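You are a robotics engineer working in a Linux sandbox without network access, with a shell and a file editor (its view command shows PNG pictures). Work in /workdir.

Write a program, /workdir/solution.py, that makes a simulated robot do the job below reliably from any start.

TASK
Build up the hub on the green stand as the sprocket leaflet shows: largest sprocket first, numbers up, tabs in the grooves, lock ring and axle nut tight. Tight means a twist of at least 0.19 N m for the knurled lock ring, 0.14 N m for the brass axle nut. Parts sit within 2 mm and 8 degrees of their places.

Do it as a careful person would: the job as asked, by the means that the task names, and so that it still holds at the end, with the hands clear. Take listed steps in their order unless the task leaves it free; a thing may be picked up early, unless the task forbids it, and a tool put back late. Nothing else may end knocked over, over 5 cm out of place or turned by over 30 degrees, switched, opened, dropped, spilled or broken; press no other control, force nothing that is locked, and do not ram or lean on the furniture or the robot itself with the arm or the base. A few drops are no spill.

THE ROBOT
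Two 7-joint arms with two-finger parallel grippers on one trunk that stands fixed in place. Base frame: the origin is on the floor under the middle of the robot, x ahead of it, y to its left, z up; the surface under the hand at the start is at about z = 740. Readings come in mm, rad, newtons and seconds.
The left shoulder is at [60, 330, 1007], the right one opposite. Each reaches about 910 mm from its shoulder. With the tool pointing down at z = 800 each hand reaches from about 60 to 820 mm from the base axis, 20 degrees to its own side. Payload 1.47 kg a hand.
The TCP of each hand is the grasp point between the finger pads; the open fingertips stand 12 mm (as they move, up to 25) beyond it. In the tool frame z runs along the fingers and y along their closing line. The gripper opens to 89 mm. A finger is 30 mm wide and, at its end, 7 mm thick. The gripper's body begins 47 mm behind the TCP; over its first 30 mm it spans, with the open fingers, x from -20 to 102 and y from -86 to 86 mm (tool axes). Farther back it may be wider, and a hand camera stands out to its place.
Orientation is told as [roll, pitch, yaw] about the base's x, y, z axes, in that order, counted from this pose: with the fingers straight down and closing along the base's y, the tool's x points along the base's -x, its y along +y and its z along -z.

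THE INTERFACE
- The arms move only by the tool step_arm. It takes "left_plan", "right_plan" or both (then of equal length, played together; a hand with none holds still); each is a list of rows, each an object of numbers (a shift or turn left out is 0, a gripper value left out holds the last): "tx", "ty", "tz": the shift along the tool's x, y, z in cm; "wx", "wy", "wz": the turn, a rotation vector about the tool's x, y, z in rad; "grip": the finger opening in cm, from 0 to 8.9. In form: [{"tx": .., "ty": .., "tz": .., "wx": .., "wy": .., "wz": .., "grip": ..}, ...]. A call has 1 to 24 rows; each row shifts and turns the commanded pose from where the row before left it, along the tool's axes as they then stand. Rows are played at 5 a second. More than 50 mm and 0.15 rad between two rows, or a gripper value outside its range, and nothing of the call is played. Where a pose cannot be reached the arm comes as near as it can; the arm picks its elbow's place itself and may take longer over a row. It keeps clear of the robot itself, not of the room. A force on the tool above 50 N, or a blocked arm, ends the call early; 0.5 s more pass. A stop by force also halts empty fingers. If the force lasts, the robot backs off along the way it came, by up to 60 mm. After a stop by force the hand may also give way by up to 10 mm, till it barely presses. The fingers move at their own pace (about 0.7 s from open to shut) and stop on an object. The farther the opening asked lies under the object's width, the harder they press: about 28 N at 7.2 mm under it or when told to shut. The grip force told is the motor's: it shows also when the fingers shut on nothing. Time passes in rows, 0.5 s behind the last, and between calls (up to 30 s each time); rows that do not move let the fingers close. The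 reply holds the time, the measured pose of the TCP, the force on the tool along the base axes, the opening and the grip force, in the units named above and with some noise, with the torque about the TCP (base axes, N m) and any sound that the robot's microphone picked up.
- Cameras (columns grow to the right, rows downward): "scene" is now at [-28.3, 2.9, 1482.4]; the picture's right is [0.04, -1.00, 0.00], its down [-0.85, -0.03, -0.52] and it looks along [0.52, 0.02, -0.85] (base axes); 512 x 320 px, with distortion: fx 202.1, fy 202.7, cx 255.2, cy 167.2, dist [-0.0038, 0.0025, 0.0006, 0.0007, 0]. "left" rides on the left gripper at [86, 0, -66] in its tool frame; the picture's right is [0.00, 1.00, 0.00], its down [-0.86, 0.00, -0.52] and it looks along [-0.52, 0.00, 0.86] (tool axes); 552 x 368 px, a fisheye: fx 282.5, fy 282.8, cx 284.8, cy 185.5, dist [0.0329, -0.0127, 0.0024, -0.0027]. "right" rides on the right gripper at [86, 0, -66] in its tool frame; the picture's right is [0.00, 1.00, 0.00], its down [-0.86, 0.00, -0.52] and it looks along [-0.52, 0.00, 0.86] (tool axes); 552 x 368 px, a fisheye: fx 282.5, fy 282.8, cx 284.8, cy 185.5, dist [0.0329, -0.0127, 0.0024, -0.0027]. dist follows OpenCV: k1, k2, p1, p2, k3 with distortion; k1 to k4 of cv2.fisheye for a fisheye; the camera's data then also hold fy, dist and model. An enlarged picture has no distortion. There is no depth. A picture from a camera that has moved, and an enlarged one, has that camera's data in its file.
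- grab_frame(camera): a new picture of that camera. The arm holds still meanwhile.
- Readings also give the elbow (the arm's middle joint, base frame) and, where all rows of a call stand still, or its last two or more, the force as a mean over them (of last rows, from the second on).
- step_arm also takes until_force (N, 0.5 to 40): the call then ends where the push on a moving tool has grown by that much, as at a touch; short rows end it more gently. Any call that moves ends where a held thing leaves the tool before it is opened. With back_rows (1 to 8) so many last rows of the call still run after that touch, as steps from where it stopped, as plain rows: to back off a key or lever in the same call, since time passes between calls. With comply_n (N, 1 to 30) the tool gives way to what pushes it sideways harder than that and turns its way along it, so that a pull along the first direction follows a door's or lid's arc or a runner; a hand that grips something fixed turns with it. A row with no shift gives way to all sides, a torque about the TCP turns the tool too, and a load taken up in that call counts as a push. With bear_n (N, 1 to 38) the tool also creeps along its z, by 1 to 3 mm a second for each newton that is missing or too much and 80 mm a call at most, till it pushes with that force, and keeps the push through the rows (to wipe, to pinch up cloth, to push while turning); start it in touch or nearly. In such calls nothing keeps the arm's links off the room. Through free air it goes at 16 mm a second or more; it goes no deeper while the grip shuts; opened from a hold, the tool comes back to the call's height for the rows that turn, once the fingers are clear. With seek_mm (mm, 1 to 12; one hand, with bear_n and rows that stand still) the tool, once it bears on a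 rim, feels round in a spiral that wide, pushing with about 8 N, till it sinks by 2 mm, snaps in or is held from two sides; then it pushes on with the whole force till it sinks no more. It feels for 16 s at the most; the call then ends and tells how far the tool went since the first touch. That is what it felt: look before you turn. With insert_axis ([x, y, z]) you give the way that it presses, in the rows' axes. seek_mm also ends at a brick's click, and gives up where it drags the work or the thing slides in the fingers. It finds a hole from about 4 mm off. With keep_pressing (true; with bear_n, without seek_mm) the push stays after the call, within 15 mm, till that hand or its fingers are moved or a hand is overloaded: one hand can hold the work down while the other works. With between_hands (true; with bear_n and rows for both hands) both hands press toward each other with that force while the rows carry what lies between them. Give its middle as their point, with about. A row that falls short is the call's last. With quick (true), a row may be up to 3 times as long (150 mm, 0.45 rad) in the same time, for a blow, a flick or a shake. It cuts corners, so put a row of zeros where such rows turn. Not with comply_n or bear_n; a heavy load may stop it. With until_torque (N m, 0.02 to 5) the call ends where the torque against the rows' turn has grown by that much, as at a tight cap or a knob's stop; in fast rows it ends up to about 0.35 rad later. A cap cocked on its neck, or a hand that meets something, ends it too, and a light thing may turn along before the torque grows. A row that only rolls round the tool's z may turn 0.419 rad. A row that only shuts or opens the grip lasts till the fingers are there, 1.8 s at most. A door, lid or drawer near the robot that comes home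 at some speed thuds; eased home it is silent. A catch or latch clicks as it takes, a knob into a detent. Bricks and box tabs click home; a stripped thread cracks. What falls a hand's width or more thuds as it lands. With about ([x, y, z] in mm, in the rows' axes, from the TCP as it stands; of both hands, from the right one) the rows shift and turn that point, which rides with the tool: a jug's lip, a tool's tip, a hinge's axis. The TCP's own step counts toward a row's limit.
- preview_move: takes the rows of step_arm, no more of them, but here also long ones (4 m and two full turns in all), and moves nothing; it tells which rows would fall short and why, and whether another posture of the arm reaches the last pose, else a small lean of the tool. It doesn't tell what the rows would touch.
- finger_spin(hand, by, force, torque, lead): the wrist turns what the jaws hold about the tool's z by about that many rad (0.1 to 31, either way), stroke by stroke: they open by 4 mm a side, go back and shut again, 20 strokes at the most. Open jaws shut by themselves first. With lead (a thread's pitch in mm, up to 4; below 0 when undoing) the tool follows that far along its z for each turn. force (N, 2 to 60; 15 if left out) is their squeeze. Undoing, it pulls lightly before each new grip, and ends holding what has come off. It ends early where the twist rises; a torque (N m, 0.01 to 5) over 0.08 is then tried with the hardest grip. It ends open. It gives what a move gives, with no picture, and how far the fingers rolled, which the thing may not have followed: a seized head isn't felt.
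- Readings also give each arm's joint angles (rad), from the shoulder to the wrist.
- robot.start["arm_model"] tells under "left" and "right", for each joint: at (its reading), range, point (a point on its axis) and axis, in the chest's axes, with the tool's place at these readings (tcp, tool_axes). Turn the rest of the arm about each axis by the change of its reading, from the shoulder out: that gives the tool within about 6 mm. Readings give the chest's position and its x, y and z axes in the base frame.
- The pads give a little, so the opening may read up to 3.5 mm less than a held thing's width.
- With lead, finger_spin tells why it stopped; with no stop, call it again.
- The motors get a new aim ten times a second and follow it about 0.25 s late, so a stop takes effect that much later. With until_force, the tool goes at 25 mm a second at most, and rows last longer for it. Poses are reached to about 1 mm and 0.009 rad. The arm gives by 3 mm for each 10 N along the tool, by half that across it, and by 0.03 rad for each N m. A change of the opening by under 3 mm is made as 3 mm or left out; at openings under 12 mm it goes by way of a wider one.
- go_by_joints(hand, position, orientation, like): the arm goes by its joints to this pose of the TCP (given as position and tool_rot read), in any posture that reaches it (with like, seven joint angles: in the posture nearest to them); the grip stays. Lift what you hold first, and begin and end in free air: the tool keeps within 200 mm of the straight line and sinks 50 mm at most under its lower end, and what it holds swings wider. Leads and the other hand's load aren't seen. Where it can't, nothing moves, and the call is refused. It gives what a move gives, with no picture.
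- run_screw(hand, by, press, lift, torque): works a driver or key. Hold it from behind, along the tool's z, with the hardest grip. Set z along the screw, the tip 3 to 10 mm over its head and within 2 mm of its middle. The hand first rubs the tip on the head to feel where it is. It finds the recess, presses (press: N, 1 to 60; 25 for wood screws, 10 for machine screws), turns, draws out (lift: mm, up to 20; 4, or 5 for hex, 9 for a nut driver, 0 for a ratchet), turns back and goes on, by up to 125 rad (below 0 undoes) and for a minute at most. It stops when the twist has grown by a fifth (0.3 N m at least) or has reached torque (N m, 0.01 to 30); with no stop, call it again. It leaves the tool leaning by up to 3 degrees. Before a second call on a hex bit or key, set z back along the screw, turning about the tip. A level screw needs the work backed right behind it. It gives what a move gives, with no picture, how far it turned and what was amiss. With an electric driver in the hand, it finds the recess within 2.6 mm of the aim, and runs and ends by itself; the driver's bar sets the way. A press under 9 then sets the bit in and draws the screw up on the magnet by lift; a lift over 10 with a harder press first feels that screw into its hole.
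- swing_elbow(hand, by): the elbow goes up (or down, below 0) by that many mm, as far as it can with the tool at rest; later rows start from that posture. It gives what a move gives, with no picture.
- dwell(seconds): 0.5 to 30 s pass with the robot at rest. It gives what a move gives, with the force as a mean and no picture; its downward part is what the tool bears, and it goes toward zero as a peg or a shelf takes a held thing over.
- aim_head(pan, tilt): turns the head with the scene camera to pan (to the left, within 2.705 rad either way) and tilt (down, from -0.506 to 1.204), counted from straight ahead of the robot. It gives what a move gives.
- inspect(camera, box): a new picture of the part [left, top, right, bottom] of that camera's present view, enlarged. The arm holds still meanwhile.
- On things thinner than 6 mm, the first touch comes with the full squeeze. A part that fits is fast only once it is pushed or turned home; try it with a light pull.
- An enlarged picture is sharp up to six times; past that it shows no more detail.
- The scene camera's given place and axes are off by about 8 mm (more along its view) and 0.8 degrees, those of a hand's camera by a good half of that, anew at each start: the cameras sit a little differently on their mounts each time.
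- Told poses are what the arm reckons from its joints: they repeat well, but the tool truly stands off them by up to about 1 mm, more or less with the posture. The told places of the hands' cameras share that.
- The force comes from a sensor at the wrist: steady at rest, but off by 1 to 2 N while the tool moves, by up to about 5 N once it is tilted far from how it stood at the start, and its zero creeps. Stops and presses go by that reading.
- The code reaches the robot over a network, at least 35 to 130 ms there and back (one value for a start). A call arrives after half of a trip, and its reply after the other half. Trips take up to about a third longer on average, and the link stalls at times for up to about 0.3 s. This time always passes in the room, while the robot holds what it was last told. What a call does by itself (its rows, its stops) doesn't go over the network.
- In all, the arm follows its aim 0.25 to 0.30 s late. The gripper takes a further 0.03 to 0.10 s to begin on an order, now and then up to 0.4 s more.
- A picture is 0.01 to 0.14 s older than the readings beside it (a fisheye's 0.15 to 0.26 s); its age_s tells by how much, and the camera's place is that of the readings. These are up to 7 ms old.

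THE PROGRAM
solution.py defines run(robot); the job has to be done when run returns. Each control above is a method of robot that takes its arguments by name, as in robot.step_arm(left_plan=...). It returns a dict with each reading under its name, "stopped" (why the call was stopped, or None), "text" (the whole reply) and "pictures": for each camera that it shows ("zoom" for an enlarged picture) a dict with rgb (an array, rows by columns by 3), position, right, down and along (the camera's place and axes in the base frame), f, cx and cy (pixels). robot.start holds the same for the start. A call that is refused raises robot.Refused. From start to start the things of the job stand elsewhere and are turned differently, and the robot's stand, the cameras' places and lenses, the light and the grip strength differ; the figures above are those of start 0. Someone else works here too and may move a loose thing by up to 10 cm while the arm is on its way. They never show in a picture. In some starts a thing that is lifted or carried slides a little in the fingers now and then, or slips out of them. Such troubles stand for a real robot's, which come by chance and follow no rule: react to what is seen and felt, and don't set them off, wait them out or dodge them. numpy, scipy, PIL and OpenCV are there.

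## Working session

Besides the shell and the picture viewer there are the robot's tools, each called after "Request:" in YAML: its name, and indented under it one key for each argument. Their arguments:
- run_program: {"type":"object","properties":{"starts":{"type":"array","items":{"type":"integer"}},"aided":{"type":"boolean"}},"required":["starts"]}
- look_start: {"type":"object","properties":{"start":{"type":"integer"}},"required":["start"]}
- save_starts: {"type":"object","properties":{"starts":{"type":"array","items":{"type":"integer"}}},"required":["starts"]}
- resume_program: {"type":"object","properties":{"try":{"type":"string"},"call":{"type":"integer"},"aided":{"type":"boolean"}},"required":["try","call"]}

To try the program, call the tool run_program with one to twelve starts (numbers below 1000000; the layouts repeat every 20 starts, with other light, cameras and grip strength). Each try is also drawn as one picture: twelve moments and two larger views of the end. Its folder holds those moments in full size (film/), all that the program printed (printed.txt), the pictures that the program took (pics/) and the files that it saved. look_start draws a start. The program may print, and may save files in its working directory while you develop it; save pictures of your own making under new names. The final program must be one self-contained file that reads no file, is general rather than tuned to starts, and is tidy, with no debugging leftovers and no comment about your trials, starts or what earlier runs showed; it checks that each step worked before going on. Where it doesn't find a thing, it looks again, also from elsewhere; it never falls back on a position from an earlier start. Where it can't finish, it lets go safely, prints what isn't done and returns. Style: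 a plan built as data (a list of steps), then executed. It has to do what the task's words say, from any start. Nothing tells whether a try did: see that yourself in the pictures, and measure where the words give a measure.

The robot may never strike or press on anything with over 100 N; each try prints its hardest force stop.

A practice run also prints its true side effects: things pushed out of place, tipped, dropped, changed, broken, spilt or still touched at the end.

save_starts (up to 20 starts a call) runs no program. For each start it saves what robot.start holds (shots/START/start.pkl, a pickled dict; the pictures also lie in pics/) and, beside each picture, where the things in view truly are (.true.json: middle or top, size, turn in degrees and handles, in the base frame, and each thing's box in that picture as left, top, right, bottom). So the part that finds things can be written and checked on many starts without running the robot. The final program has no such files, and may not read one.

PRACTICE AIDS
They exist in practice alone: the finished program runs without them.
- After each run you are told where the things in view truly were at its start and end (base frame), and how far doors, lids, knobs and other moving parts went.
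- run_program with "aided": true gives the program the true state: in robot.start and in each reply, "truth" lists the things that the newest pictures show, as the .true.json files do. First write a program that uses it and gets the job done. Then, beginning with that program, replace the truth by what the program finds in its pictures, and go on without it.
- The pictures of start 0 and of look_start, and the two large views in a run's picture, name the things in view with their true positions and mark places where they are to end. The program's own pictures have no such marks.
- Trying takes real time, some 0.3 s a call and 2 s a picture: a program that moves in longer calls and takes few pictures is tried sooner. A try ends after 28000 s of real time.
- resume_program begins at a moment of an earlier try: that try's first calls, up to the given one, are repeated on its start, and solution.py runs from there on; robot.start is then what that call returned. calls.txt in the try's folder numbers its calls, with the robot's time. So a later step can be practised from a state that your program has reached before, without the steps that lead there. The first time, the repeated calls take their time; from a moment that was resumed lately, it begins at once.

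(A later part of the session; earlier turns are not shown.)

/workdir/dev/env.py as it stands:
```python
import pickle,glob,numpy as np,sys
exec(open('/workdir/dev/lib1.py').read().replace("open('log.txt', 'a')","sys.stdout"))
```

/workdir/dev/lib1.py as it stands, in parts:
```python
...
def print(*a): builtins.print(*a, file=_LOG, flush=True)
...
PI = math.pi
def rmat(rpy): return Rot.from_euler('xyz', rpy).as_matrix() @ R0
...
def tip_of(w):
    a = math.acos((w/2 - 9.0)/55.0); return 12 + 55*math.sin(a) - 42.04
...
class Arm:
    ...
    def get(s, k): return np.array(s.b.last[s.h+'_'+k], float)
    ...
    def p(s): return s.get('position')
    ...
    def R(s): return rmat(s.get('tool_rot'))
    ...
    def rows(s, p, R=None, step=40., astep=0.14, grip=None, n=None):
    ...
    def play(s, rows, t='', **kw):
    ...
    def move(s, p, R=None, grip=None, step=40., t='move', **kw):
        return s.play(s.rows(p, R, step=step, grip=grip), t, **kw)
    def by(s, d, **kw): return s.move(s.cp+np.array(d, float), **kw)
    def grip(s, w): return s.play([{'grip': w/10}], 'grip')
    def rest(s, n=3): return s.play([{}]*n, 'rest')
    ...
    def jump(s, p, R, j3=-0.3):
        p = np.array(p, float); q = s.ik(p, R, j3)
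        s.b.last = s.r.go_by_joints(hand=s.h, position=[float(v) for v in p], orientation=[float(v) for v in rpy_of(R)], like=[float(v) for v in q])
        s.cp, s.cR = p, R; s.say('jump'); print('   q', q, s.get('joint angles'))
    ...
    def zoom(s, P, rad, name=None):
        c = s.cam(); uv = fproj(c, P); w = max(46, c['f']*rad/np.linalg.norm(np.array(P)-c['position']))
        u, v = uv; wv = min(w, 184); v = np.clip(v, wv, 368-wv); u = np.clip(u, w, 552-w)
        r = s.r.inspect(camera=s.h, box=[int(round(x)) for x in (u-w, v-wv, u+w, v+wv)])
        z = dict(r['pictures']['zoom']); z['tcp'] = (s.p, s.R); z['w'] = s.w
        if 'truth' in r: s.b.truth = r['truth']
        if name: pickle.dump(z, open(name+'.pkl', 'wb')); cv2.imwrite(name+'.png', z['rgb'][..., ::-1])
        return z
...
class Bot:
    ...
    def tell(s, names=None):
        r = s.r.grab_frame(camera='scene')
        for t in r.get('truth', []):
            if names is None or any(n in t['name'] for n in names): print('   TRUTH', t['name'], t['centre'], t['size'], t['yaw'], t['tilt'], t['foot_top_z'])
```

View /tmp/a.png

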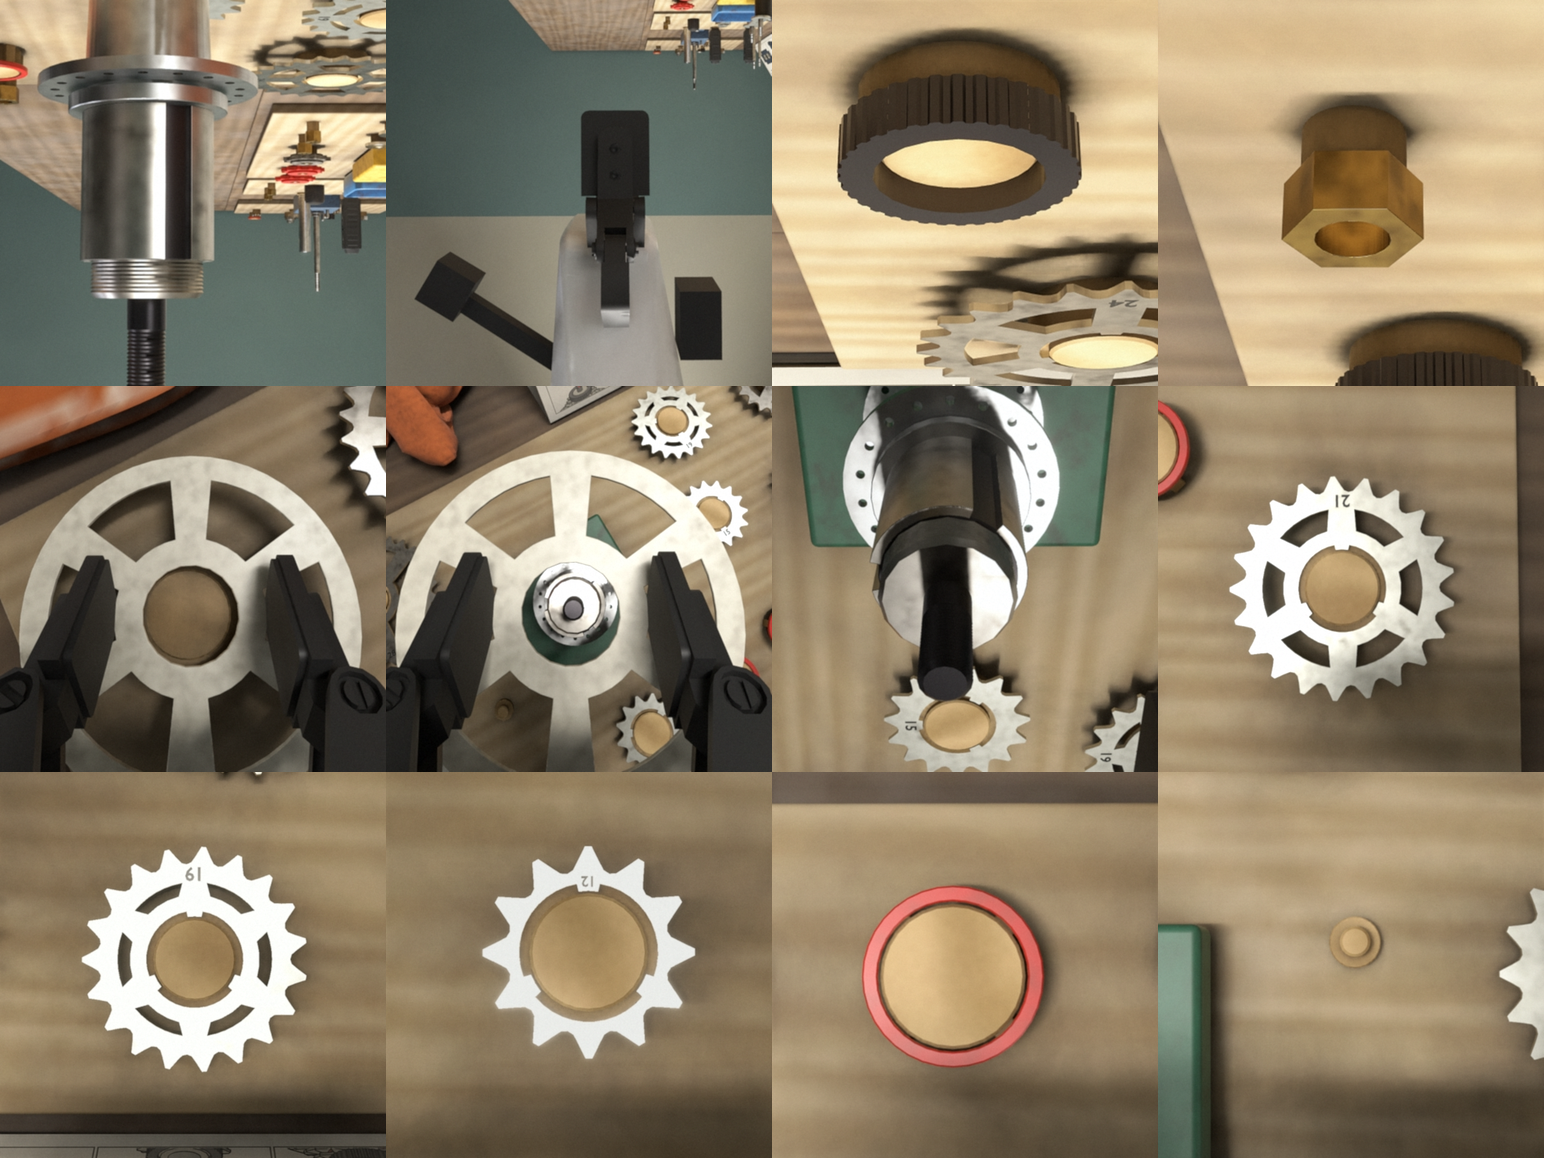

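```bash
cd /workdir; cat runs/012_start0/printed.txt | head -30; grep -v "^   q" runs/009_start0/log.txt 2>/dev/null | cut -c1-200 | head -70 || true; head -70 runs/009_start0/printed.txt | cut -c1-220
```

```text
mv [-0.18 -0.7  -0.05] [ 0.25 -0.06  0.09] | r [-0.28 -0.3   0.05] [ 0.02 -0.16  0.03] | s1.2 [-0.08 -0.6   0.25] [ 0.02 -0.16  0.03] | s2.4 [ 0.62 -0.4   0.35] [ 0.02 -0.16  0.03] | uf [ 0.62 -0.5  -0.65] [ 0.09 -0.07  0.03] | 
mv [-0.32 -0.04 -0.27] [-0.18  0.1  -0.25] | r [ 0.08 -0.04 -0.57] [-0.03  0.23 -0.17] | s1.2 [ 0.28  0.26 -0.17] [-0.03  0.23 -0.17] | s2.4 [-0.12 -0.64  0.13] [-0.03  0.23 -0.17] | uf [-0.02 -0.24 -0.17] [-0.03  0.23 -0.17] | 
mv [-0.35  0.23 -0.21] [-0.16  0.01  0.03] | r [-0.15  0.03 -0.21] [-0.08 -0.08  0.15] | s1.2 [ 0.25 -0.17 -0.11] [-0.08 -0.08  0.15] | s2.4 [-0.05 -0.17 -0.01] [-0.08 -0.08  0.15] | uf [-0.05 -0.57 -0.81] [-0.08 -0.08  0.15] | 
mv [ 0.09 -0.84 -0.08] [ 0.14  0.15 -0.15] | r [ 0.49 -0.34  0.12] [ 0.14  0.15 -0.04] | s1.2 [ 0.19 -0.54 -0.08] [ 0.14  0.15 -0.15] | s2.4 [-0.11 -0.64  0.22] [ 0.14  0.15 -0.04] | uf [-0.01 -0.94 -0.08] [ 0.14  0.15 -0.15] | 
mv [-0.14 -0.02  0.27] [ 0.17  0.12 -0.04] | r [-0.14 -0.02  0.27] [-0.11  0.04 -0.04] | s1.2 [ 0.26 -0.42  0.57] [-0.07  0.15 -0.04] | s2.4 [-0.24 -0.02  0.27] [-0.07  0.15 -0.04] | uf [ 0.16  0.48 -0.23] [-0.07  0.15 -0.04] | 
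mv [ 0.84  0.05 -0.12] [ 0.02 -0.2   0.12] | r [ 0.74  0.05 -0.12] [ 0.08 -0.12  0.15] | s1.2 [ 0.04 -0.15 -0.22] [ 0.08 -0.12  0.15] | s2.4 [0.04 0.05 0.48] [ 0.08 -0.12  0.15] | uf [ 0.04 -0.15  0.88] [ 0.08 -0.12  0.15] | 
mv [1.16 0.73 0.32] [0.16 0.01 0.05] | r [0.96 0.73 0.22] [ 0.16  0.01 -0.  ] | s1.2 [-0.04  0.33  0.32] [ 0.16  0.01 -0.  ] | s2.4 [0.46 0.43 0.22] [ 0.16  0.01 -0.  ] | uf [ 0.36 -0.07  0.12] [ 0.16  0.01 -0.  ] | 
mv [-0.   -0.3   0.29] [ 0.01  0.02 -0.19] | r [ 0.4  -0.1  -0.11] [ 0.01  0.02 -0.25] | s1.2 [ 0.3  -0.    0.89] [ 0.01  0.02 -0.25] | s2.4 [ 0.5  -0.    0.09] [ 0.01  0.02 -0.25] | uf [ 0.4  -0.2   0.79] [ 0.01  0.02 -0.19] | 
jump right t=2.2 cmd[ 350. -400. 1020.] p[ 349.7 -399.8 1019.6] rot[ 0.     0.    -1.572] F[0.5 0.2 0. ] T[-0.03  0.08  0.01] w=88.8 gf=0.0  
   q [ 0.153 -0.659 -0.3    2.438 -0.187  1.345 -1.616] [ 0.155 -0.661 -0.302  2.44  -0.187  1.344 -1.613]
jump left t=4.8 cmd[440. -41. 980.] p[440.2 -41.8 979.5] rot[-0.002 -0.003  1.571] F[-0.2  0.3  0.4] T[-0.04 -0.03  0.  ] w=88.8 gf=0.1  
   q [ 1.046  0.205 -0.3    1.76   0.065  1.186 -0.843] [ 1.059  0.209 -0.312  1.758  0.065  1.189 -0.841]
grip left t=6.4 cmd[440. -41. 980.] p[440.2 -40.9 979.7] rot[-0.002 -0.003  1.571] F[-0.1  0.   0.2] T[-0.01 -0.01  0.  ] w=0.0 gf=23.2  
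move left t=7.2 cmd[440.   -41.   949.22] p[440.  -40.8 949.1] rot[-0.002 -0.003  1.571] F[-0.3  0.2 -0.2] T[-0.02 -0.02  0.  ] w=0.0 gf=22.7  
touch left t=10.4 cmd[440.   -41.   929.22] p[440.1 -40.9 935.6] rot[-0.002 -0.003  1.571] F[0.1 0.  0.5] T[-0.03 -0.01  0.  ] w=0.0 gf=23.0 stopped in row 13 (left hand): the force on the tool changed by as much as was 
 axle top z 911.3813601349979
move left t=11.2 cmd[440.1 -40.9 945.6] p[439.8 -41.3 945.6] rot[-0.002 -0.003  1.571] F[-0.3  0.   0.2] T[ 0.   -0.04  0.  ] w=0.0 gf=22.7  
grip left t=12.5 cmd[440.1 -40.9 945.6] p[439.8 -40.5 945.7] rot[-0.002 -0.003  1.571] F[-0.2  0.   0.2] T[ 0.   -0.03  0.  ] w=60.0 gf=0.1  
move left t=14.3 cmd[438.  -41.  889.3] p[437.2 -40.6 888.9] rot[-0.002  0.004  1.571] F[-0.3  0.2  0.2] T[-0.03 -0.04  0.  ] w=60.0 gf=0.1  
rest left t=15.4 cmd[438.  -41.  889.3] p[437.  -40.6 889.2] rot[-0.002  0.005  1.569] F[-0.2  0.   0. ] T[ 0.   -0.02  0.  ] w=60.0 gf=0.0  
grip left t=16.4 cmd[438.  -41.  889.3] p[437.  -40.6 889.2] rot[-0.002  0.004  1.571] F[-0.1  0.3  0.1] T[-0.05 -0.01  0.  ] w=38.1 gf=0.1  
grip left t=18.1 cmd[438.  -41.  889.3] p[435.2 -41.  888.8] rot[0.003 0.002 1.567] F[-4.3  1.1  1.4] T[ 0.   -0.08  0.06] w=33.9 gf=16.2  
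rest left t=19.2 cmd[438.  -41.  889.3] p[435.2 -41.  888.8] rot[0.003 0.    1.567] F[-4.2  1.   1.5] T[ 0.05 -0.05  0.04] w=33.9 gf=17.0  
  pinch 90 [435.2 -41.  888.8] [-4.   1.   1.5] along -435.2 force 4.0
  H [435.2 -41. ]
grip left t=20.8 cmd[438.  -41.  889.3] p[435.3 -41.  888.8] rot[0.003 0.002 1.567] F[-0.4  0.   0.1] T[ 0.01 -0.06  0.  ] w=60.0 gf=0.1  
move left t=23.8 cmd[435.2 -41.  889.3] p[435.6 -40.9 889.4] rot[ 0.004 -0.003 -3.141] F[-0.2  0.1  0.5] T[-0.01 -0.03 -0.01] w=60.0 gf=0.2  
rest left t=24.9 cmd[435.2 -41.  889.3] p[435.5 -41.1 889.4] rot[ 0.003 -0.003  3.138] F[-0.3  0.   0.3] T[ 0.   -0.05  0.  ] w=60.0 gf=0.0  
grip left t=25.9 cmd[435.2 -41.  889.3] p[435.5 -41.1 889.4] rot[ 0.003 -0.003  3.138] F[-0.2  0.   0.3] T[-0.01 -0.03  0.  ] w=38.1 gf=0.0  
grip left t=26.7 cmd[435.2 -41.  889.3] p[435.4 -40.1 889.3] rot[ 0.    -0.003  3.14 ] F[1.3 1.9 0.1] T[ 0.12 -0.04 -0.04] w=34.4 gf=19.9  
rest left t=27.9 cmd[435.2 -41.  889.3] p[435.4 -40.1 889.3] rot[ 0.    -0.002  3.14 ] F[1.  2.3 0.4] T[ 0.09 -0.04 -0.07] w=34.4 gf=16.6  
  pinch 180 [435.4 -40.1 889.3] [1.3 2.3 0.1] along 40.099999999999945 force -2.3
  H [435.2 -40.1]
grip left t=29.0 cmd[435.2 -41.  889.3] p[434.5 -41.1 889.3] rot[ 0.    -0.002  3.14 ] F[-0.3  0.1  0.3] T[-0.02 -0.04  0.  ] w=60.5 gf=0.0  
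move left t=32.1 cmd[435.2 -40.1 889.3] p[435.1 -39.9 889.5] rot[0.    0.004 1.571] F[ 0.  -0.1  0.3] T[ 0.01 -0.01 -0.01] w=60.5 gf=0.1  
rest left t=33.2 cmd[435.2 -40.1 889.3] p[435.4 -39.6 889.6] rot[0.    0.004 1.571] F[-0.2  0.1  0.2] T[-0.02 -0.03  0.  ] w=60.5 gf=0.0  
grip left t=34.4 cmd[435.2 -40.1 889.3] p[435.4 -39.6 889.6] rot[0.    0.004 1.571] F[-0.3  0.   0.2] T[ 0.   -0.05 -0.01] w=38.4 gf=0.1  
grip left t=35.2 cmd[435.2 -40.1 889.3] p[435.4 -39.6 889.6] rot[0.    0.004 1.571] F[-0.1  0.   0.3] T[ 0.   -0.02  0.  ] w=33.9 gf=19.7  
rest left t=36.4 cmd[435.2 -40.1 889.3] p[435.4 -39.6 889.6] rot[0.    0.004 1.571] F[-0.4  0.2  0.5] T[-0.03  0.05  0.  ] w=33.9 gf=16.5  
  pinch 90 [435.4 -39.6 889.6] [-0.2  0.1  0.3] along -435.4 force 0.20000000000000004
  H [435.4 -40.1]
grip left t=37.3 cmd[435.2 -40.1 889.3] p[435.4 -39.6 889.6] rot[0.    0.004 1.571] F[-0.2  0.   0.2] T[-0.01 -0.03  0.  ] w=60.0 gf=0.0  
move left t=40.3 cmd[435.4 -40.1 889.3] p[435.3 -39.4 889.6] rot[ 0.005 -0.007  3.142] F[-0.1  0.1  0.1] T[-0.01 -0.02 -0.01] w=60.0 gf=0.1  
rest left t=41.4 cmd[435.4 -40.1 889.3] p[435.2 -39.4 889.5] rot[ 0.005 -0.007  3.138] F[-0.1  0.1  0.1] T[-0.01 -0.02  0.  ] w=60.0 gf=0.0  
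grip left t=42.4 cmd[435.4 -40.1 889.3] p[435.3 -39.4 889.5] rot[ 0.005 -0.007  3.138] F[-0.3  0.   0.1] T[ 0.   -0.04  0.  ] w=38.1 gf=0.1  
grip left t=44.1 cmd[435.4 -40.1 889.3] p[435.3 -39.6 889.5] rot[ 0.007 -0.006  3.139] F[-0.2 -0.2  0. ] T[ 0.01 -0.06  0.01] w=34.4 gf=16.5  
rest left t=45.2 cmd[435.4 -40.1 889.3] p[435.3 -39.6 889.5] rot[ 0.007 -0.006  3.139] F[-0.8  0.4  1. ] T[0.12 0.01 0.06] w=34.4 gf=17.1  
  pinch 180 [435.3 -39.6 889.5] [-0.7  0.3  0.9] along 39.599999999999945 force -0.29999999999999993
  H [435.4 -39.6]
grip left t=46.2 cmd[435.4 -40.1 889.3] p[435.3 -39.6 889.5] rot[ 0.007 -0.006  3.139] F[-0.1 -0.1  0.1] T[ 0.02 -0.01  0.  ] w=60.5 gf=0.0  
move left t=49.2 cmd[435.4 -39.6 889.3] p[435.4 -39.4 889.7] rot[ 0.    -0.004 -1.566] F[-0.1  0.   0.1] T[ 0.   -0.01  0.  ] w=60.5 gf=0.0  
rest left t=50.3 cmd[435.4 -39.6 889.3] p[435.2 -39.4 889.6] rot[ 0.    -0.004 -1.569] F[-0.3 -0.1  0.2] T[ 0.02 -0.05  0.  ] w=60.5 gf=0.0  
grip left t=51.3 cmd[435.4 -39.6 889.3] p[435.2 -39.5 889.6] rot[ 0.    -0.004 -1.569] F[-0.3 -0.1  0.2] T[ 0.02 -0.05  0.  ] w=38.4 gf=0.1  
grip left t=53.2 cmd[435.4 -39.6 889.3] p[435.4 -39.4 889.6] rot[ 0.001 -0.004 -1.569] F[-0.4  0.2  0.4] T[-0.02 -0.06 -0.11] w=33.9 gf=16.9  
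rest left t=54.3 cmd[435.4 -39.6 889.3] p[435.4 -39.4 889.6] rot[ 0.001 -0.004 -1.569] F[-0.5  0.2  0.5] T[-0.02 -0.02 -0.11] w=33.9 gf=17.0  
  pinch 270 [435.4 -39.4 889.6] [-0.2  0.3  0.3] along 435.4 force -0.20000000000000007
  H [435.4 -39.6]
grip left t=55.3 cmd[435.4 -39.6 889.3] p[435.4 -39.4 889.6] rot[ 0.001 -0.004 -1.569] F[-0.5  0.   0.4] T[-0.01 -0.07  0.  ] w=60.0 gf=0.0  
move left t=56.3 cmd[435.4 -39.6 949.3] p[435.  -39.2 949.1] rot[ 0.001 -0.004 -1.569] F[-0.3 -0.1  0.3] T[ 0.02 -0.05 -0.01] w=60.0 gf=0.0  
move left t=57.9 cmd[435.4  -79.06 979.06] p[435.2 -78.9 979. ] rot[ 0.001  0.538 -1.573] F[-0.2  0.  -0.3] T[ 0.01 -0.02 -0.01] w=60.0 gf=0.1  
move left t=61.0 cmd[395.94 -39.6  979.06] p[394.6 -39.7 978.7] rot[0.002 0.545 3.142] F[0.  0.4 0.4] T[-0.05  0.03 -0.04] w=60.0 gf=0.0  
move left t=64.1 cmd[435.4   -0.14 979.06] p[433.9  -1.2 978.3] rot[0.002 0.548 1.569] F[-0.1 -0.4  0.2] T[0.07 0.   0.  ] w=60.0 gf=0.0  
move left t=66.4 cmd[513.97 272.32 988.86] p[513.8 272.6 986.8] rot[0.009 0.782 2.623] F[0.1 0.6 0.7] T[-0.02  0.08 -0.06] w=63.2 gf=0.0  
move left t=68.3 cmd[513.97 272.32 792.86] p[514.1 272.  791. ] rot[0.008 0.787 2.625] F[-0.1  0.7  0.6] T[-0.03  0.05 -0.05] w=63.2 gf=0.0  
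touch left t=70.9 cmd[513.97 272.32 782.36] p[513.5 271.9 780.8] rot[0.01  0.785 2.627] F[0.2 0.3 0.6] T[ 0.01  0.09 -0.04] w=63.2 gf=0.1  
grip left t=71.9 cmd[513.97 272.32 782.36] p[513.5 272.1 780.9] rot[0.009 0.785 2.627] F[0.3 0.7 0.8] T[ 0.01  0.07 -0.04] w=56.0 gf=2.3  
rest left t=73.0 cmd[513.97 272.32 782.36] p[513.5 272.1 780.9] rot[0.009 0.785 2.627] F[0.4 0.8 0.9] T[ 0.02  0.07 -0.04] w=56.0 gf=2.1  
grip left t=74.1 cmd[513.97 272.32 782.36] p[513.4 272.1 781. ] rot[0.007 0.784 2.627] F[-0.2  2.9  1.1] T[ 0.03  0.1  -0.04] w=56.0 gf=25.8  
rest left t=75.2 cmd[513.97 272.32 782.36] p[513.4 272.1 781. ] rot[0.007 0.784 2.627] F[-0.1  2.8  1.3] T[ 0.05  0.12 -0.03] w=56.0 gf=25.2  
move left t=76.9 cmd[513.97 272.32 792.36] p[512.9 271.3 790.8] rot[0.009 0.785 2.627] F[0.2 0.3 0.5] T[ 0.02  0.1  -0.05] w=56.0 gf=25.3  
   TRUTH spoke guard [517.0, 269.0, 772.0] [124.0, 124.0, 2.0] -90.0 0 [771.0, 773.0]
move left t=80.1 cmd[513.97 272.32 962.36] p[513.5 271.3 961.6] rot[0.009 0.785 2.627] F[0.4 0.3 0.5] T[ 0.    0.12 -0.06] w=56.0 gf=25.4  
   TRUTH spoke guard [518.0, 269.0, 942.0] [124.0, 124.0, 2.0] -90.0 0 [941.0, 943.0]
move left t=85.0 cmd[431.37 -37.28 962.36] p[432.  -37.5 963.1] rot[0.01  0.785 2.627] F[0.1 0.4 0.3] T[-0.01  0.07 -0.04] w=56.0 gf=25.3  
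rest left t=86.3 cmd[431.37 -37.28 962.36] p[432.  -37.6 962.9] rot[0.009 0.785 2.627] F[0.3 0.3 0.5] T[ 0.01  0.1  -0.04] w=56.0 gf=25.6  
   TRUTH spoke guard [436.0, -40.0, 943.0] [124.0, 124.0, 2.0] -90.0 0 [942.0, 944.0]
```

```bash
cd /workdir; cat > dev/e10.py <<'EOF'
def run(robot):
    b = Bot(robot); L, R = b.L, b.Rt
    R.jump([350, -400, 1020], rmat((0,0,-PI/2)))
    f=open('err.txt','w')
    def err(t): builtins.print(t, b.last['time'], (L.p-L.cp).round(2), (1000*Rot.from_matrix(L.R@L.cR.T).as_rotvec()).round(0), L.get('joint angles'), file=f, flush=True)
    L.jump([435,-40,1000],rmat((0,0,PI/2))); err('jump')
    for k in range(8): L.rest(1); err('rest')
    for k in range(3): b.last=robot.dwell(seconds=1); err('dwell')
    for k in range(14): L.by([0.2,0,0]); err('x.2')
    for k in range(14): L.by([0,0,-1]); err('z1')
    for k in range(6): L.play(L.rows(L.cp+[0,0,-3],step=0.5)); err('z6x.5')
    for k in range(6): L.play(L.rows(L.cp+[0,0,-3],step=3)); err('z3')
    for k in range(6): L.play(L.rows(L.cp+[0,0,-3],step=3),comply_n=3); err('z3c')
    for k in range(8): L.play(L.rows(L.cp+[0,0,3*(-1)**k],step=3)); err('z+-3')
    for k in range(8): L.play(L.rows(L.cp+[0,0,20*(-1)**k],step=20)+[{}]*2); err('z+-20')
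EOF
cat dev/lib1.py dev/e10.py > solution.py
```

```text
(no output)
```

Request:
run_program:
  starts: [0]
  aided: true

```text
start 0: the program ran to its end; ended at 72 s after 75 calls; force stops 0; side effects: none; picture: runs/013_start0/film.png
truly, at the start (base frame, mm): spoke guard middle [518.0, 270.0, 762.0], turned -90.0 degrees; twenty-eight-tooth sprocket middle [522.0, 120.0, 762.0], turned -90.0 degrees; spacer ring middle [302.0, 181.0, 760.0], turned -90.0 degrees; twenty-four-tooth sprocket middle [525.0, -340.0, 762.0], turned -90.0 degrees; spacer ring middle [308.0, 111.0, 760.0], turned -90.0 degrees; twenty-one-tooth sprocket middle [360.0, 265.0, 762.0], turned -90.0 degrees; spacer ring middle [308.0, 41.0, 760.0], turned -90.0 degrees; nineteen-tooth sprocket middle [535.0, -210.0, 762.0], turned -90.0 degrees; spacer ring middle [308.0, -123.0, 760.0], turned -90.0 degrees; seventeen-tooth sprocket middle [395.0, 139.0, 762.0], turned -90.0 degrees; spacer ring middle [315.0, -191.0, 760.0], turned -90.0 degrees; fifteen-tooth sprocket middle [435.0, -191.0, 762.0], turned -90.0 degrees; spacer ring middle [318.0, -259.0, 760.0], turned -90.0 degrees; thirteen-tooth sprocket middle [312.0, -41.0, 762.0], turned -90.0 degrees; spacer ring middle [330.0, -327.0, 760.0], turned -90.0 degrees; twelve-tooth sprocket middle [418.0, -286.0, 762.0], turned -90.0 degrees
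truly, at the end (base frame, mm): spoke guard middle [518.0, 270.0, 762.0], turned -90.0 degrees; twenty-eight-tooth sprocket middle [522.0, 120.0, 762.0], turned -90.0 degrees; spacer ring middle [302.0, 181.0, 760.0], turned -90.0 degrees; twenty-four-tooth sprocket middle [525.0, -340.0, 762.0], turned -90.0 degrees; spacer ring middle [308.0, 111.0, 760.0], turned -90.0 degrees; twenty-one-tooth sprocket middle [360.0, 265.0, 762.0], turned -90.0 degrees; spacer ring middle [308.0, 41.0, 760.0], turned -90.0 degrees; nineteen-tooth sprocket middle [535.0, -210.0, 762.0], turned -90.0 degrees; spacer ring middle [308.0, -123.0, 760.0], turned -90.0 degrees; seventeen-tooth sprocket middle [395.0, 139.0, 762.0], turned -90.0 degrees; spacer ring middle [315.0, -191.0, 760.0], turned -90.0 degrees; fifteen-tooth sprocket middle [435.0, -191.0, 762.0], turned -90.0 degrees; spacer ring middle [318.0, -259.0, 760.0], turned -90.0 degrees; thirteen-tooth sprocket middle [312.0, -41.0, 762.0], turned -90.0 degrees; spacer ring middle [330.0, -327.0, 760.0], turned -90.0 degrees; twelve-tooth sprocket middle [418.0, -286.0, 762.0], turned -90.0 degrees
```

```bash
cd /workdir; cat $(ls -d runs/* | tail -1)/err.txt
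```

```text
jump 4.9 [ 0.1 -0.1  0.3] [3. 2. 2.] [ 1.035  0.182 -0.279  1.73   0.051  1.241 -0.826]
rest 5.6 [-0.1 -0.1  0.1] [3. 0. 0.] [ 1.035  0.18  -0.279  1.731  0.051  1.239 -0.827]
rest 6.4 [ 0.  -0.1  0.2] [3. 0. 0.] [ 1.035  0.18  -0.279  1.731  0.051  1.239 -0.827]
rest 7.2 [ 0.  -0.1  0.1] [3. 0. 0.] [ 1.035  0.18  -0.279  1.731  0.051  1.239 -0.827]
rest 7.9 [ 0.  -0.1  0.1] [3. 0. 0.] [ 1.035  0.18  -0.279  1.731  0.051  1.239 -0.827]
rest 8.7 [ 0.  -0.1  0.1] [3. 0. 0.] [ 1.035  0.18  -0.279  1.731  0.051  1.239 -0.827]
rest 9.5 [ 0.  -0.1  0.1] [3. 0. 0.] [ 1.035  0.18  -0.279  1.731  0.051  1.239 -0.827]
rest 10.2 [ 0.  -0.1  0.1] [3. 0. 0.] [ 1.035  0.18  -0.279  1.731  0.051  1.239 -0.827]
rest 11.0 [ 0.  -0.1  0.1] [3. 0. 0.] [ 1.035  0.18  -0.279  1.731  0.051  1.239 -0.827]
dwell 12.5 [ 0.  -0.1  0.2] [3. 0. 0.] [ 1.035  0.18  -0.279  1.731  0.051  1.239 -0.827]
dwell 14.1 [ 0.  -0.1  0.1] [3. 0. 0.] [ 1.035  0.18  -0.279  1.731  0.051  1.239 -0.827]
dwell 15.7 [ 0.  -0.1  0.1] [3. 0. 0.] [ 1.035  0.18  -0.279  1.731  0.051  1.239 -0.827]
x.2 16.4 [-0.2 -0.1  0.2] [3. 0. 0.] [ 1.035  0.18  -0.279  1.731  0.051  1.239 -0.827]
x.2 17.2 [-0.4 -0.1  0.2] [3. 0. 0.] [ 1.035  0.18  -0.279  1.731  0.051  1.239 -0.827]
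x.2 17.9 [ 0.5 -0.1  0.1] [3. 0. 0.] [ 1.033  0.183 -0.279  1.728  0.051  1.241 -0.829]
x.2 18.7 [ 0.2 -0.2  0.3] [3. 0. 0.] [ 1.033  0.183 -0.279  1.728  0.051  1.241 -0.829]
x.2 19.5 [ 0.  -0.2  0.3] [3. 0. 0.] [ 1.033  0.183 -0.279  1.728  0.051  1.241 -0.829]
x.2 20.2 [-0.2 -0.2  0.2] [3. 0. 0.] [ 1.033  0.183 -0.279  1.728  0.051  1.241 -0.829]
x.2 21.0 [-0.4 -0.2  0.2] [3. 0. 0.] [ 1.033  0.183 -0.279  1.728  0.051  1.241 -0.829]
x.2 21.8 [0.5 0.2 0.1] [3. 0. 0.] [ 1.031  0.185 -0.281  1.724  0.052  1.241 -0.831]
x.2 22.5 [0.2 0.1 0.2] [3. 0. 0.] [ 1.031  0.185 -0.279  1.724  0.052  1.241 -0.831]
x.2 23.3 [0.  0.1 0.2] [3. 0. 0.] [ 1.031  0.185 -0.279  1.724  0.052  1.241 -0.831]
x.2 24.1 [-0.2  0.1  0.2] [3. 0. 0.] [ 1.031  0.185 -0.279  1.724  0.052  1.241 -0.831]
x.2 24.8 [-0.4  0.1  0.2] [3. 0. 0.] [ 1.031  0.185 -0.279  1.724  0.052  1.241 -0.831]
x.2 25.6 [0.4 0.1 0.2] [3. 0. 0.] [ 1.03   0.188 -0.281  1.723  0.052  1.243 -0.833]
x.2 26.3 [0.1 0.1 0.3] [3. 0. 0.] [ 1.03   0.188 -0.281  1.723  0.052  1.241 -0.833]
z1 27.1 [ 0.  -0.1  0.3] [3. 0. 0.] [ 1.03   0.188 -0.281  1.724  0.052  1.239 -0.833]
z1 27.9 [ 0.1  0.1 -0.2] [3. 0. 0.] [ 1.03   0.188 -0.279  1.728  0.052  1.236 -0.833]
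z1 28.6 [ 0.  -0.1 -0.2] [3. 0. 0.] [ 1.03   0.188 -0.279  1.73   0.052  1.232 -0.833]
z1 29.4 [ 0.  -0.1 -0.1] [3. 0. 0.] [ 1.03   0.188 -0.279  1.733  0.052  1.23  -0.833]
z1 30.2 [ 0.   0.  -0.1] [3. 0. 0.] [ 1.03   0.19  -0.279  1.735  0.054  1.227 -0.833]
z1 30.9 [-0.1  0.2 -0.4] [3. 0. 0.] [ 1.03   0.19  -0.279  1.738  0.054  1.223 -0.833]
z1 31.7 [ 0.1  0.2 -0.4] [3. 0. 0.] [ 1.03   0.19  -0.279  1.74   0.054  1.22  -0.833]
z1 32.5 [0.1 0.2 0.6] [3. 0. 0.] [ 1.03   0.19  -0.279  1.74   0.054  1.22  -0.833]
z1 33.2 [0.2 0.  0.5] [3. 0. 0.] [ 1.03   0.19  -0.278  1.742  0.054  1.218 -0.833]
z1 34.0 [-0.1  0.   0.1] [3. 0. 0.] [ 1.028  0.192 -0.278  1.745  0.054  1.215 -0.834]
z1 34.8 [ 0.  -0.1  0. ] [3. 0. 0.] [ 1.028  0.192 -0.278  1.747  0.054  1.211 -0.834]
z1 35.5 [-0.1  0.   0. ] [3. 0. 0.] [ 1.028  0.194 -0.278  1.751  0.054  1.208 -0.834]
z1 36.3 [ 0.   0.1 -0.2] [3. 0. 0.] [ 1.028  0.194 -0.278  1.752  0.054  1.206 -0.834]
z1 37.1 [-0.1 -0.1 -0.3] [3. 0. 0.] [ 1.028  0.194 -0.278  1.756  0.054  1.203 -0.834]
z6x.5 38.8 [ 0.3  0.  -0.4] [3. 0. 0.] [ 1.026  0.195 -0.276  1.761  0.056  1.194 -0.834]
z6x.5 40.6 [ 0.   0.1 -0.4] [3. 0. 0.] [ 1.026  0.199 -0.276  1.768  0.056  1.185 -0.834]
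z6x.5 42.4 [0.2 0.2 0.5] [3. 0. 0.] [ 1.026  0.199 -0.274  1.773  0.056  1.18  -0.834]
z6x.5 44.1 [0.1 0.2 0. ] [3. 0. 0.] [ 1.025  0.201 -0.274  1.78   0.056  1.171 -0.836]
z6x.5 45.9 [-0.1  0.3  0. ] [3. 0. 0.] [ 1.025  0.202 -0.272  1.787  0.058  1.162 -0.836]
z6x.5 47.6 [ 0.   0.2 -0.3] [3. 0. 0.] [ 1.025  0.204 -0.272  1.792  0.058  1.154 -0.836]
z3 48.4 [ 0.1  0.  -0.5] [3. 0. 0.] [ 1.023  0.208 -0.271  1.799  0.059  1.147 -0.838]
z3 49.2 [ 0.1 -0.1  0.2] [3. 0. 0.] [ 1.023  0.209 -0.271  1.803  0.059  1.14  -0.838]
z3 49.9 [ 0.3 -0.2 -0.5] [3. 0. 0.] [ 1.021  0.213 -0.269  1.81   0.059  1.129 -0.838]
z3 50.7 [-0.6  0.   0.2] [3. 0. 0.] [ 1.021  0.213 -0.269  1.817  0.059  1.122 -0.838]
z3 51.5 [-0.1  0.3  0.1] [3. 2. 0.] [ 1.021  0.216 -0.267  1.822  0.061  1.115 -0.84 ]
z3 52.2 [ 0.4  0.1 -0.4] [3. 0. 0.] [ 1.019  0.22  -0.267  1.827  0.061  1.107 -0.84 ]
z3c 53.0 [0.3 0.1 0.3] [2. 0. 0.] [ 1.019  0.222 -0.265  1.833  0.063  1.098 -0.84 ]
z3c 53.8 [ 0.   0.4 -0.1] [3. 0. 0.] [ 1.018  0.223 -0.265  1.838  0.063  1.091 -0.84 ]
z3c 54.5 [ 0.   0.5 -0.5] [3. 2. 0.] [ 1.018  0.227 -0.264  1.845  0.065  1.082 -0.841]
z3c 55.3 [0.2 0.2 0.4] [3. 0. 0.] [ 1.016  0.229 -0.264  1.848  0.065  1.075 -0.841]
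z3c 56.0 [ 0.4  0.  -0.3] [3. 0. 0.] [ 1.016  0.234 -0.262  1.854  0.066  1.066 -0.841]
z3c 56.8 [0.3 0.  0.3] [3. 0. 0.] [ 1.016  0.236 -0.262  1.857  0.066  1.059 -0.843]
z+-3 57.6 [0.2 0.3 0.5] [3. 0. 0.] [ 1.014  0.232 -0.262  1.854  0.065  1.068 -0.841]
z+-3 58.3 [ 0.3 -0.1  0. ] [3. 0. 0.] [ 1.014  0.236 -0.26   1.859  0.066  1.059 -0.843]
z+-3 59.1 [0.2 0.1 0.2] [3. 0. 0.] [ 1.014  0.23  -0.26   1.854  0.065  1.066 -0.841]
z+-3 59.9 [0.1 0.2 0. ] [3. 0. 0.] [ 1.012  0.236 -0.258  1.859  0.066  1.059 -0.841]
z+-3 60.6 [-0.1  0.3  0.4] [3. 0. 0.] [ 1.012  0.23  -0.258  1.855  0.065  1.066 -0.841]
z+-3 61.4 [-0.2  0.1  0.2] [3. 0. 0.] [ 1.012  0.234 -0.257  1.859  0.066  1.059 -0.841]
z+-3 62.1 [-0.2  0.2 -0.5] [3. 0. 0.] [ 1.012  0.23  -0.257  1.857  0.065  1.065 -0.841]
z+-3 62.9 [-0.2  0.2 -0.2] [3. 0. 0.] [ 1.011  0.234 -0.257  1.861  0.065  1.058 -0.841]
z+-20 64.1 [-0.3  0.1  0.3] [3. 0. 0.] [ 1.009  0.215 -0.253  1.826  0.058  1.112 -0.836]
z+-20 65.3 [ 0.2  0.4 -0.1] [3. 0. 0.] [ 1.004  0.234 -0.248  1.859  0.063  1.058 -0.84 ]
z+-20 66.4 [-0.2 -0.2  0.2] [3. 0. 0.] [ 1.     0.216 -0.244  1.824  0.056  1.112 -0.834]
z+-20 67.6 [-0.4  0.1  0.2] [3. 0. 0.] [ 0.997  0.232 -0.239  1.861  0.061  1.058 -0.838]
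z+-20 68.8 [0.1 0.6 0.1] [3. 0. 0.] [ 0.993  0.215 -0.237  1.826  0.054  1.112 -0.834]
z+-20 69.9 [ 0.2  0.3 -0.4] [3. 0. 0.] [ 0.988  0.234 -0.232  1.859  0.059  1.058 -0.838]
z+-20 71.1 [ 0.2  0.2 -0.1] [3. 0. 0.] [ 0.986  0.215 -0.23   1.824  0.052  1.11  -0.833]
z+-20 72.2 [-0.5  0.4 -0.2] [3. 0. 0.] [ 0.981  0.232 -0.223  1.862  0.056  1.058 -0.834]
```

```bash
cd /workdir; cat > dev/e11.py <<'EOF'
def pinch(A, H, z, yaws):
    for yaw in yaws:
        Rm=rmat((0,0,np.radians(yaw)))
        A.move([*H,z+tip_of(35)],Rm,step=10); A.play([{'grip':3.8},{'grip':3.3},{},{}],'pinch')
        y=Rm[:2,1]; H = H + y*(A.p[:2]@y-H@y); print('  H',H)
        A.grip(60)
    return H
def run(robot):
    b = Bot(robot); L, R = b.L, b.Rt
    R.jump([350, -400, 1020], rmat((0,0,-PI/2)))
    L.jump([435, -40, 980], rmat((0,0,PI/2))); L.grip(60)
    H=pinch(L,np.array([435.,-40]),865,(90,180,90))
    L.move([*H,890+tip_of(20)]); L.grip(20); L.by([0,0,-12],step=1,until_force=2,t='touch'); print('  thread top', L.p[2]-tip_of(L.w))
    L.by([0,0,4]); L.grip(32); L.by([0,0,-20],step=1,until_force=2,t='touch'); print('  spline top', L.p[2]-tip_of(L.w))
    L.move([*H,960]); L.grip(47)
    C=np.array([308,41,760.])
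    L.move([*C[:2],960]); L.move(C+[0,0,tip_of(41.5)+10]); L.move(C+[0,0,tip_of(41.5)-3]);
    L.play([{'grip':4.3},{'grip':3.0},{},{}],'grip'); L.by([0,0,10],step=3); L.zoom(C+[0,0,10],30,'held'); b.tell(['spacer'])
    L.move([*C[:2],960]); L.move([*H,960]); L.move([*H,880+tip_of(41.5)-3],step=10); L.rest(2); L.zoom([*H,880],30,'held2'); b.tell(['spacer'])
    P=L.cp.copy()
    for rep in range(2):
        got=[]
        for d in ([1,0,0],[-1,0,0],[0,1,0],[0,-1,0]):
            F0=L.F
            L.play(L.rows(P+3.4*np.array(d),step=1.7)+[{}]*2,'side'); got.append(L.p); print('   dF',L.F-F0)
            L.play(L.rows(P)+[{}]*2,'back')
            if d[0]<0: P[0]=(got[0][0]+got[1][0])/2
            if d[1]<0: P[1]=(got[2][1]+got[3][1])/2
        print('  centre',P,'span',got[0][0]-got[1][0],got[2][1]-got[3][1])
    b.tell(['spacer'])
    for off in ([0,0],[0,0.5],[0,-0.5],[0,1],[0,-1],[0,1.5],[0.5,0],[-0.5,0],[1,0],[-1,0],[1.5,0]):
        L.play(L.rows(P+[*off,0])+[{}]*2,'at %s'%off); F0=L.F
        L.by([0,0,-9],step=0.6,until_force=1.5,t='peck'); print('  off',off,'dz',L.p[2]-P[2],'xy',L.p[:2]-P[:2],'dF',L.F-F0)
        L.move(P+[*off,0]); b.tell(['spacer'])
EOF
python3 - <<'EOF'
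s=open('/workdir/dev/lib1.py').read()
s=s.replace("if names is None or any(n in t['name'] for n in names): print","if (names is None or any(n in t['name'] for n in names)) and (t['centre'][2]>763.5 or t['tilt'] or t['centre'][2]<759): print")
open('/workdir/dev/lib1.py','w').write(s)
EOF
cat dev/lib1.py dev/e11.py > solution.py
```

```text
(no output)
```

Request:
run_program:
  starts: [0]
  aided: true

```text
start 0: the program ran to its end; ended at 126 s after 94 calls; force stops 0; side effects: cs spacer is still touched; picture: runs/014_start0/film.png
truly, at the start (base frame, mm): spoke guard middle [518.0, 270.0, 762.0], turned -90.0 degrees; twenty-eight-tooth sprocket middle [522.0, 120.0, 762.0], turned -90.0 degrees; spacer ring middle [302.0, 181.0, 760.0], turned -90.0 degrees; twenty-four-tooth sprocket middle [525.0, -340.0, 762.0], turned -90.0 degrees; spacer ring middle [308.0, 111.0, 760.0], turned -90.0 degrees; twenty-one-tooth sprocket middle [360.0, 265.0, 762.0], turned -90.0 degrees; spacer ring middle [308.0, 41.0, 760.0], turned -90.0 degrees; nineteen-tooth sprocket middle [535.0, -210.0, 762.0], turned -90.0 degrees; spacer ring middle [308.0, -123.0, 760.0], turned -90.0 degrees; seventeen-tooth sprocket middle [395.0, 139.0, 762.0], turned -90.0 degrees; spacer ring middle [315.0, -191.0, 760.0], turned -90.0 degrees; fifteen-tooth sprocket middle [435.0, -191.0, 762.0], turned -90.0 degrees; spacer ring middle [318.0, -259.0, 760.0], turned -90.0 degrees; thirteen-tooth sprocket middle [312.0, -41.0, 762.0], turned -90.0 degrees; spacer ring middle [330.0, -327.0, 760.0], turned -90.0 degrees; twelve-tooth sprocket middle [418.0, -286.0, 762.0], turned -90.0 degrees
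truly, at the end (base frame, mm): spoke guard middle [518.0, 270.0, 762.0], turned -90.0 degrees; twenty-eight-tooth sprocket middle [522.0, 120.0, 762.0], turned -90.0 degrees; spacer ring middle [302.0, 181.0, 760.0], turned -90.0 degrees; twenty-four-tooth sprocket middle [525.0, -340.0, 762.0], turned -90.0 degrees; spacer ring middle [308.0, 111.0, 760.0], turned -90.0 degrees; twenty-one-tooth sprocket middle [360.0, 265.0, 762.0], turned -90.0 degrees; spacer ring middle [436.0, -41.0, 881.0], turned -90.0 degrees; nineteen-tooth sprocket middle [535.0, -210.0, 762.0], turned -90.0 degrees; spacer ring middle [308.0, -123.0, 760.0], turned -90.0 degrees; seventeen-tooth sprocket middle [395.0, 139.0, 762.0], turned -90.0 degrees; spacer ring middle [315.0, -191.0, 760.0], turned -90.0 degrees; fifteen-tooth sprocket middle [435.0, -191.0, 762.0], turned -90.0 degrees; spacer ring middle [318.0, -259.0, 760.0], turned -90.0 degrees; thirteen-tooth sprocket middle [312.0, -41.0, 762.0], turned -90.0 degrees; spacer ring middle [330.0, -326.0, 760.0], turned -90.0 degrees; twelve-tooth sprocket middle [418.0, -286.0, 762.0], turned -90.0 degrees
```

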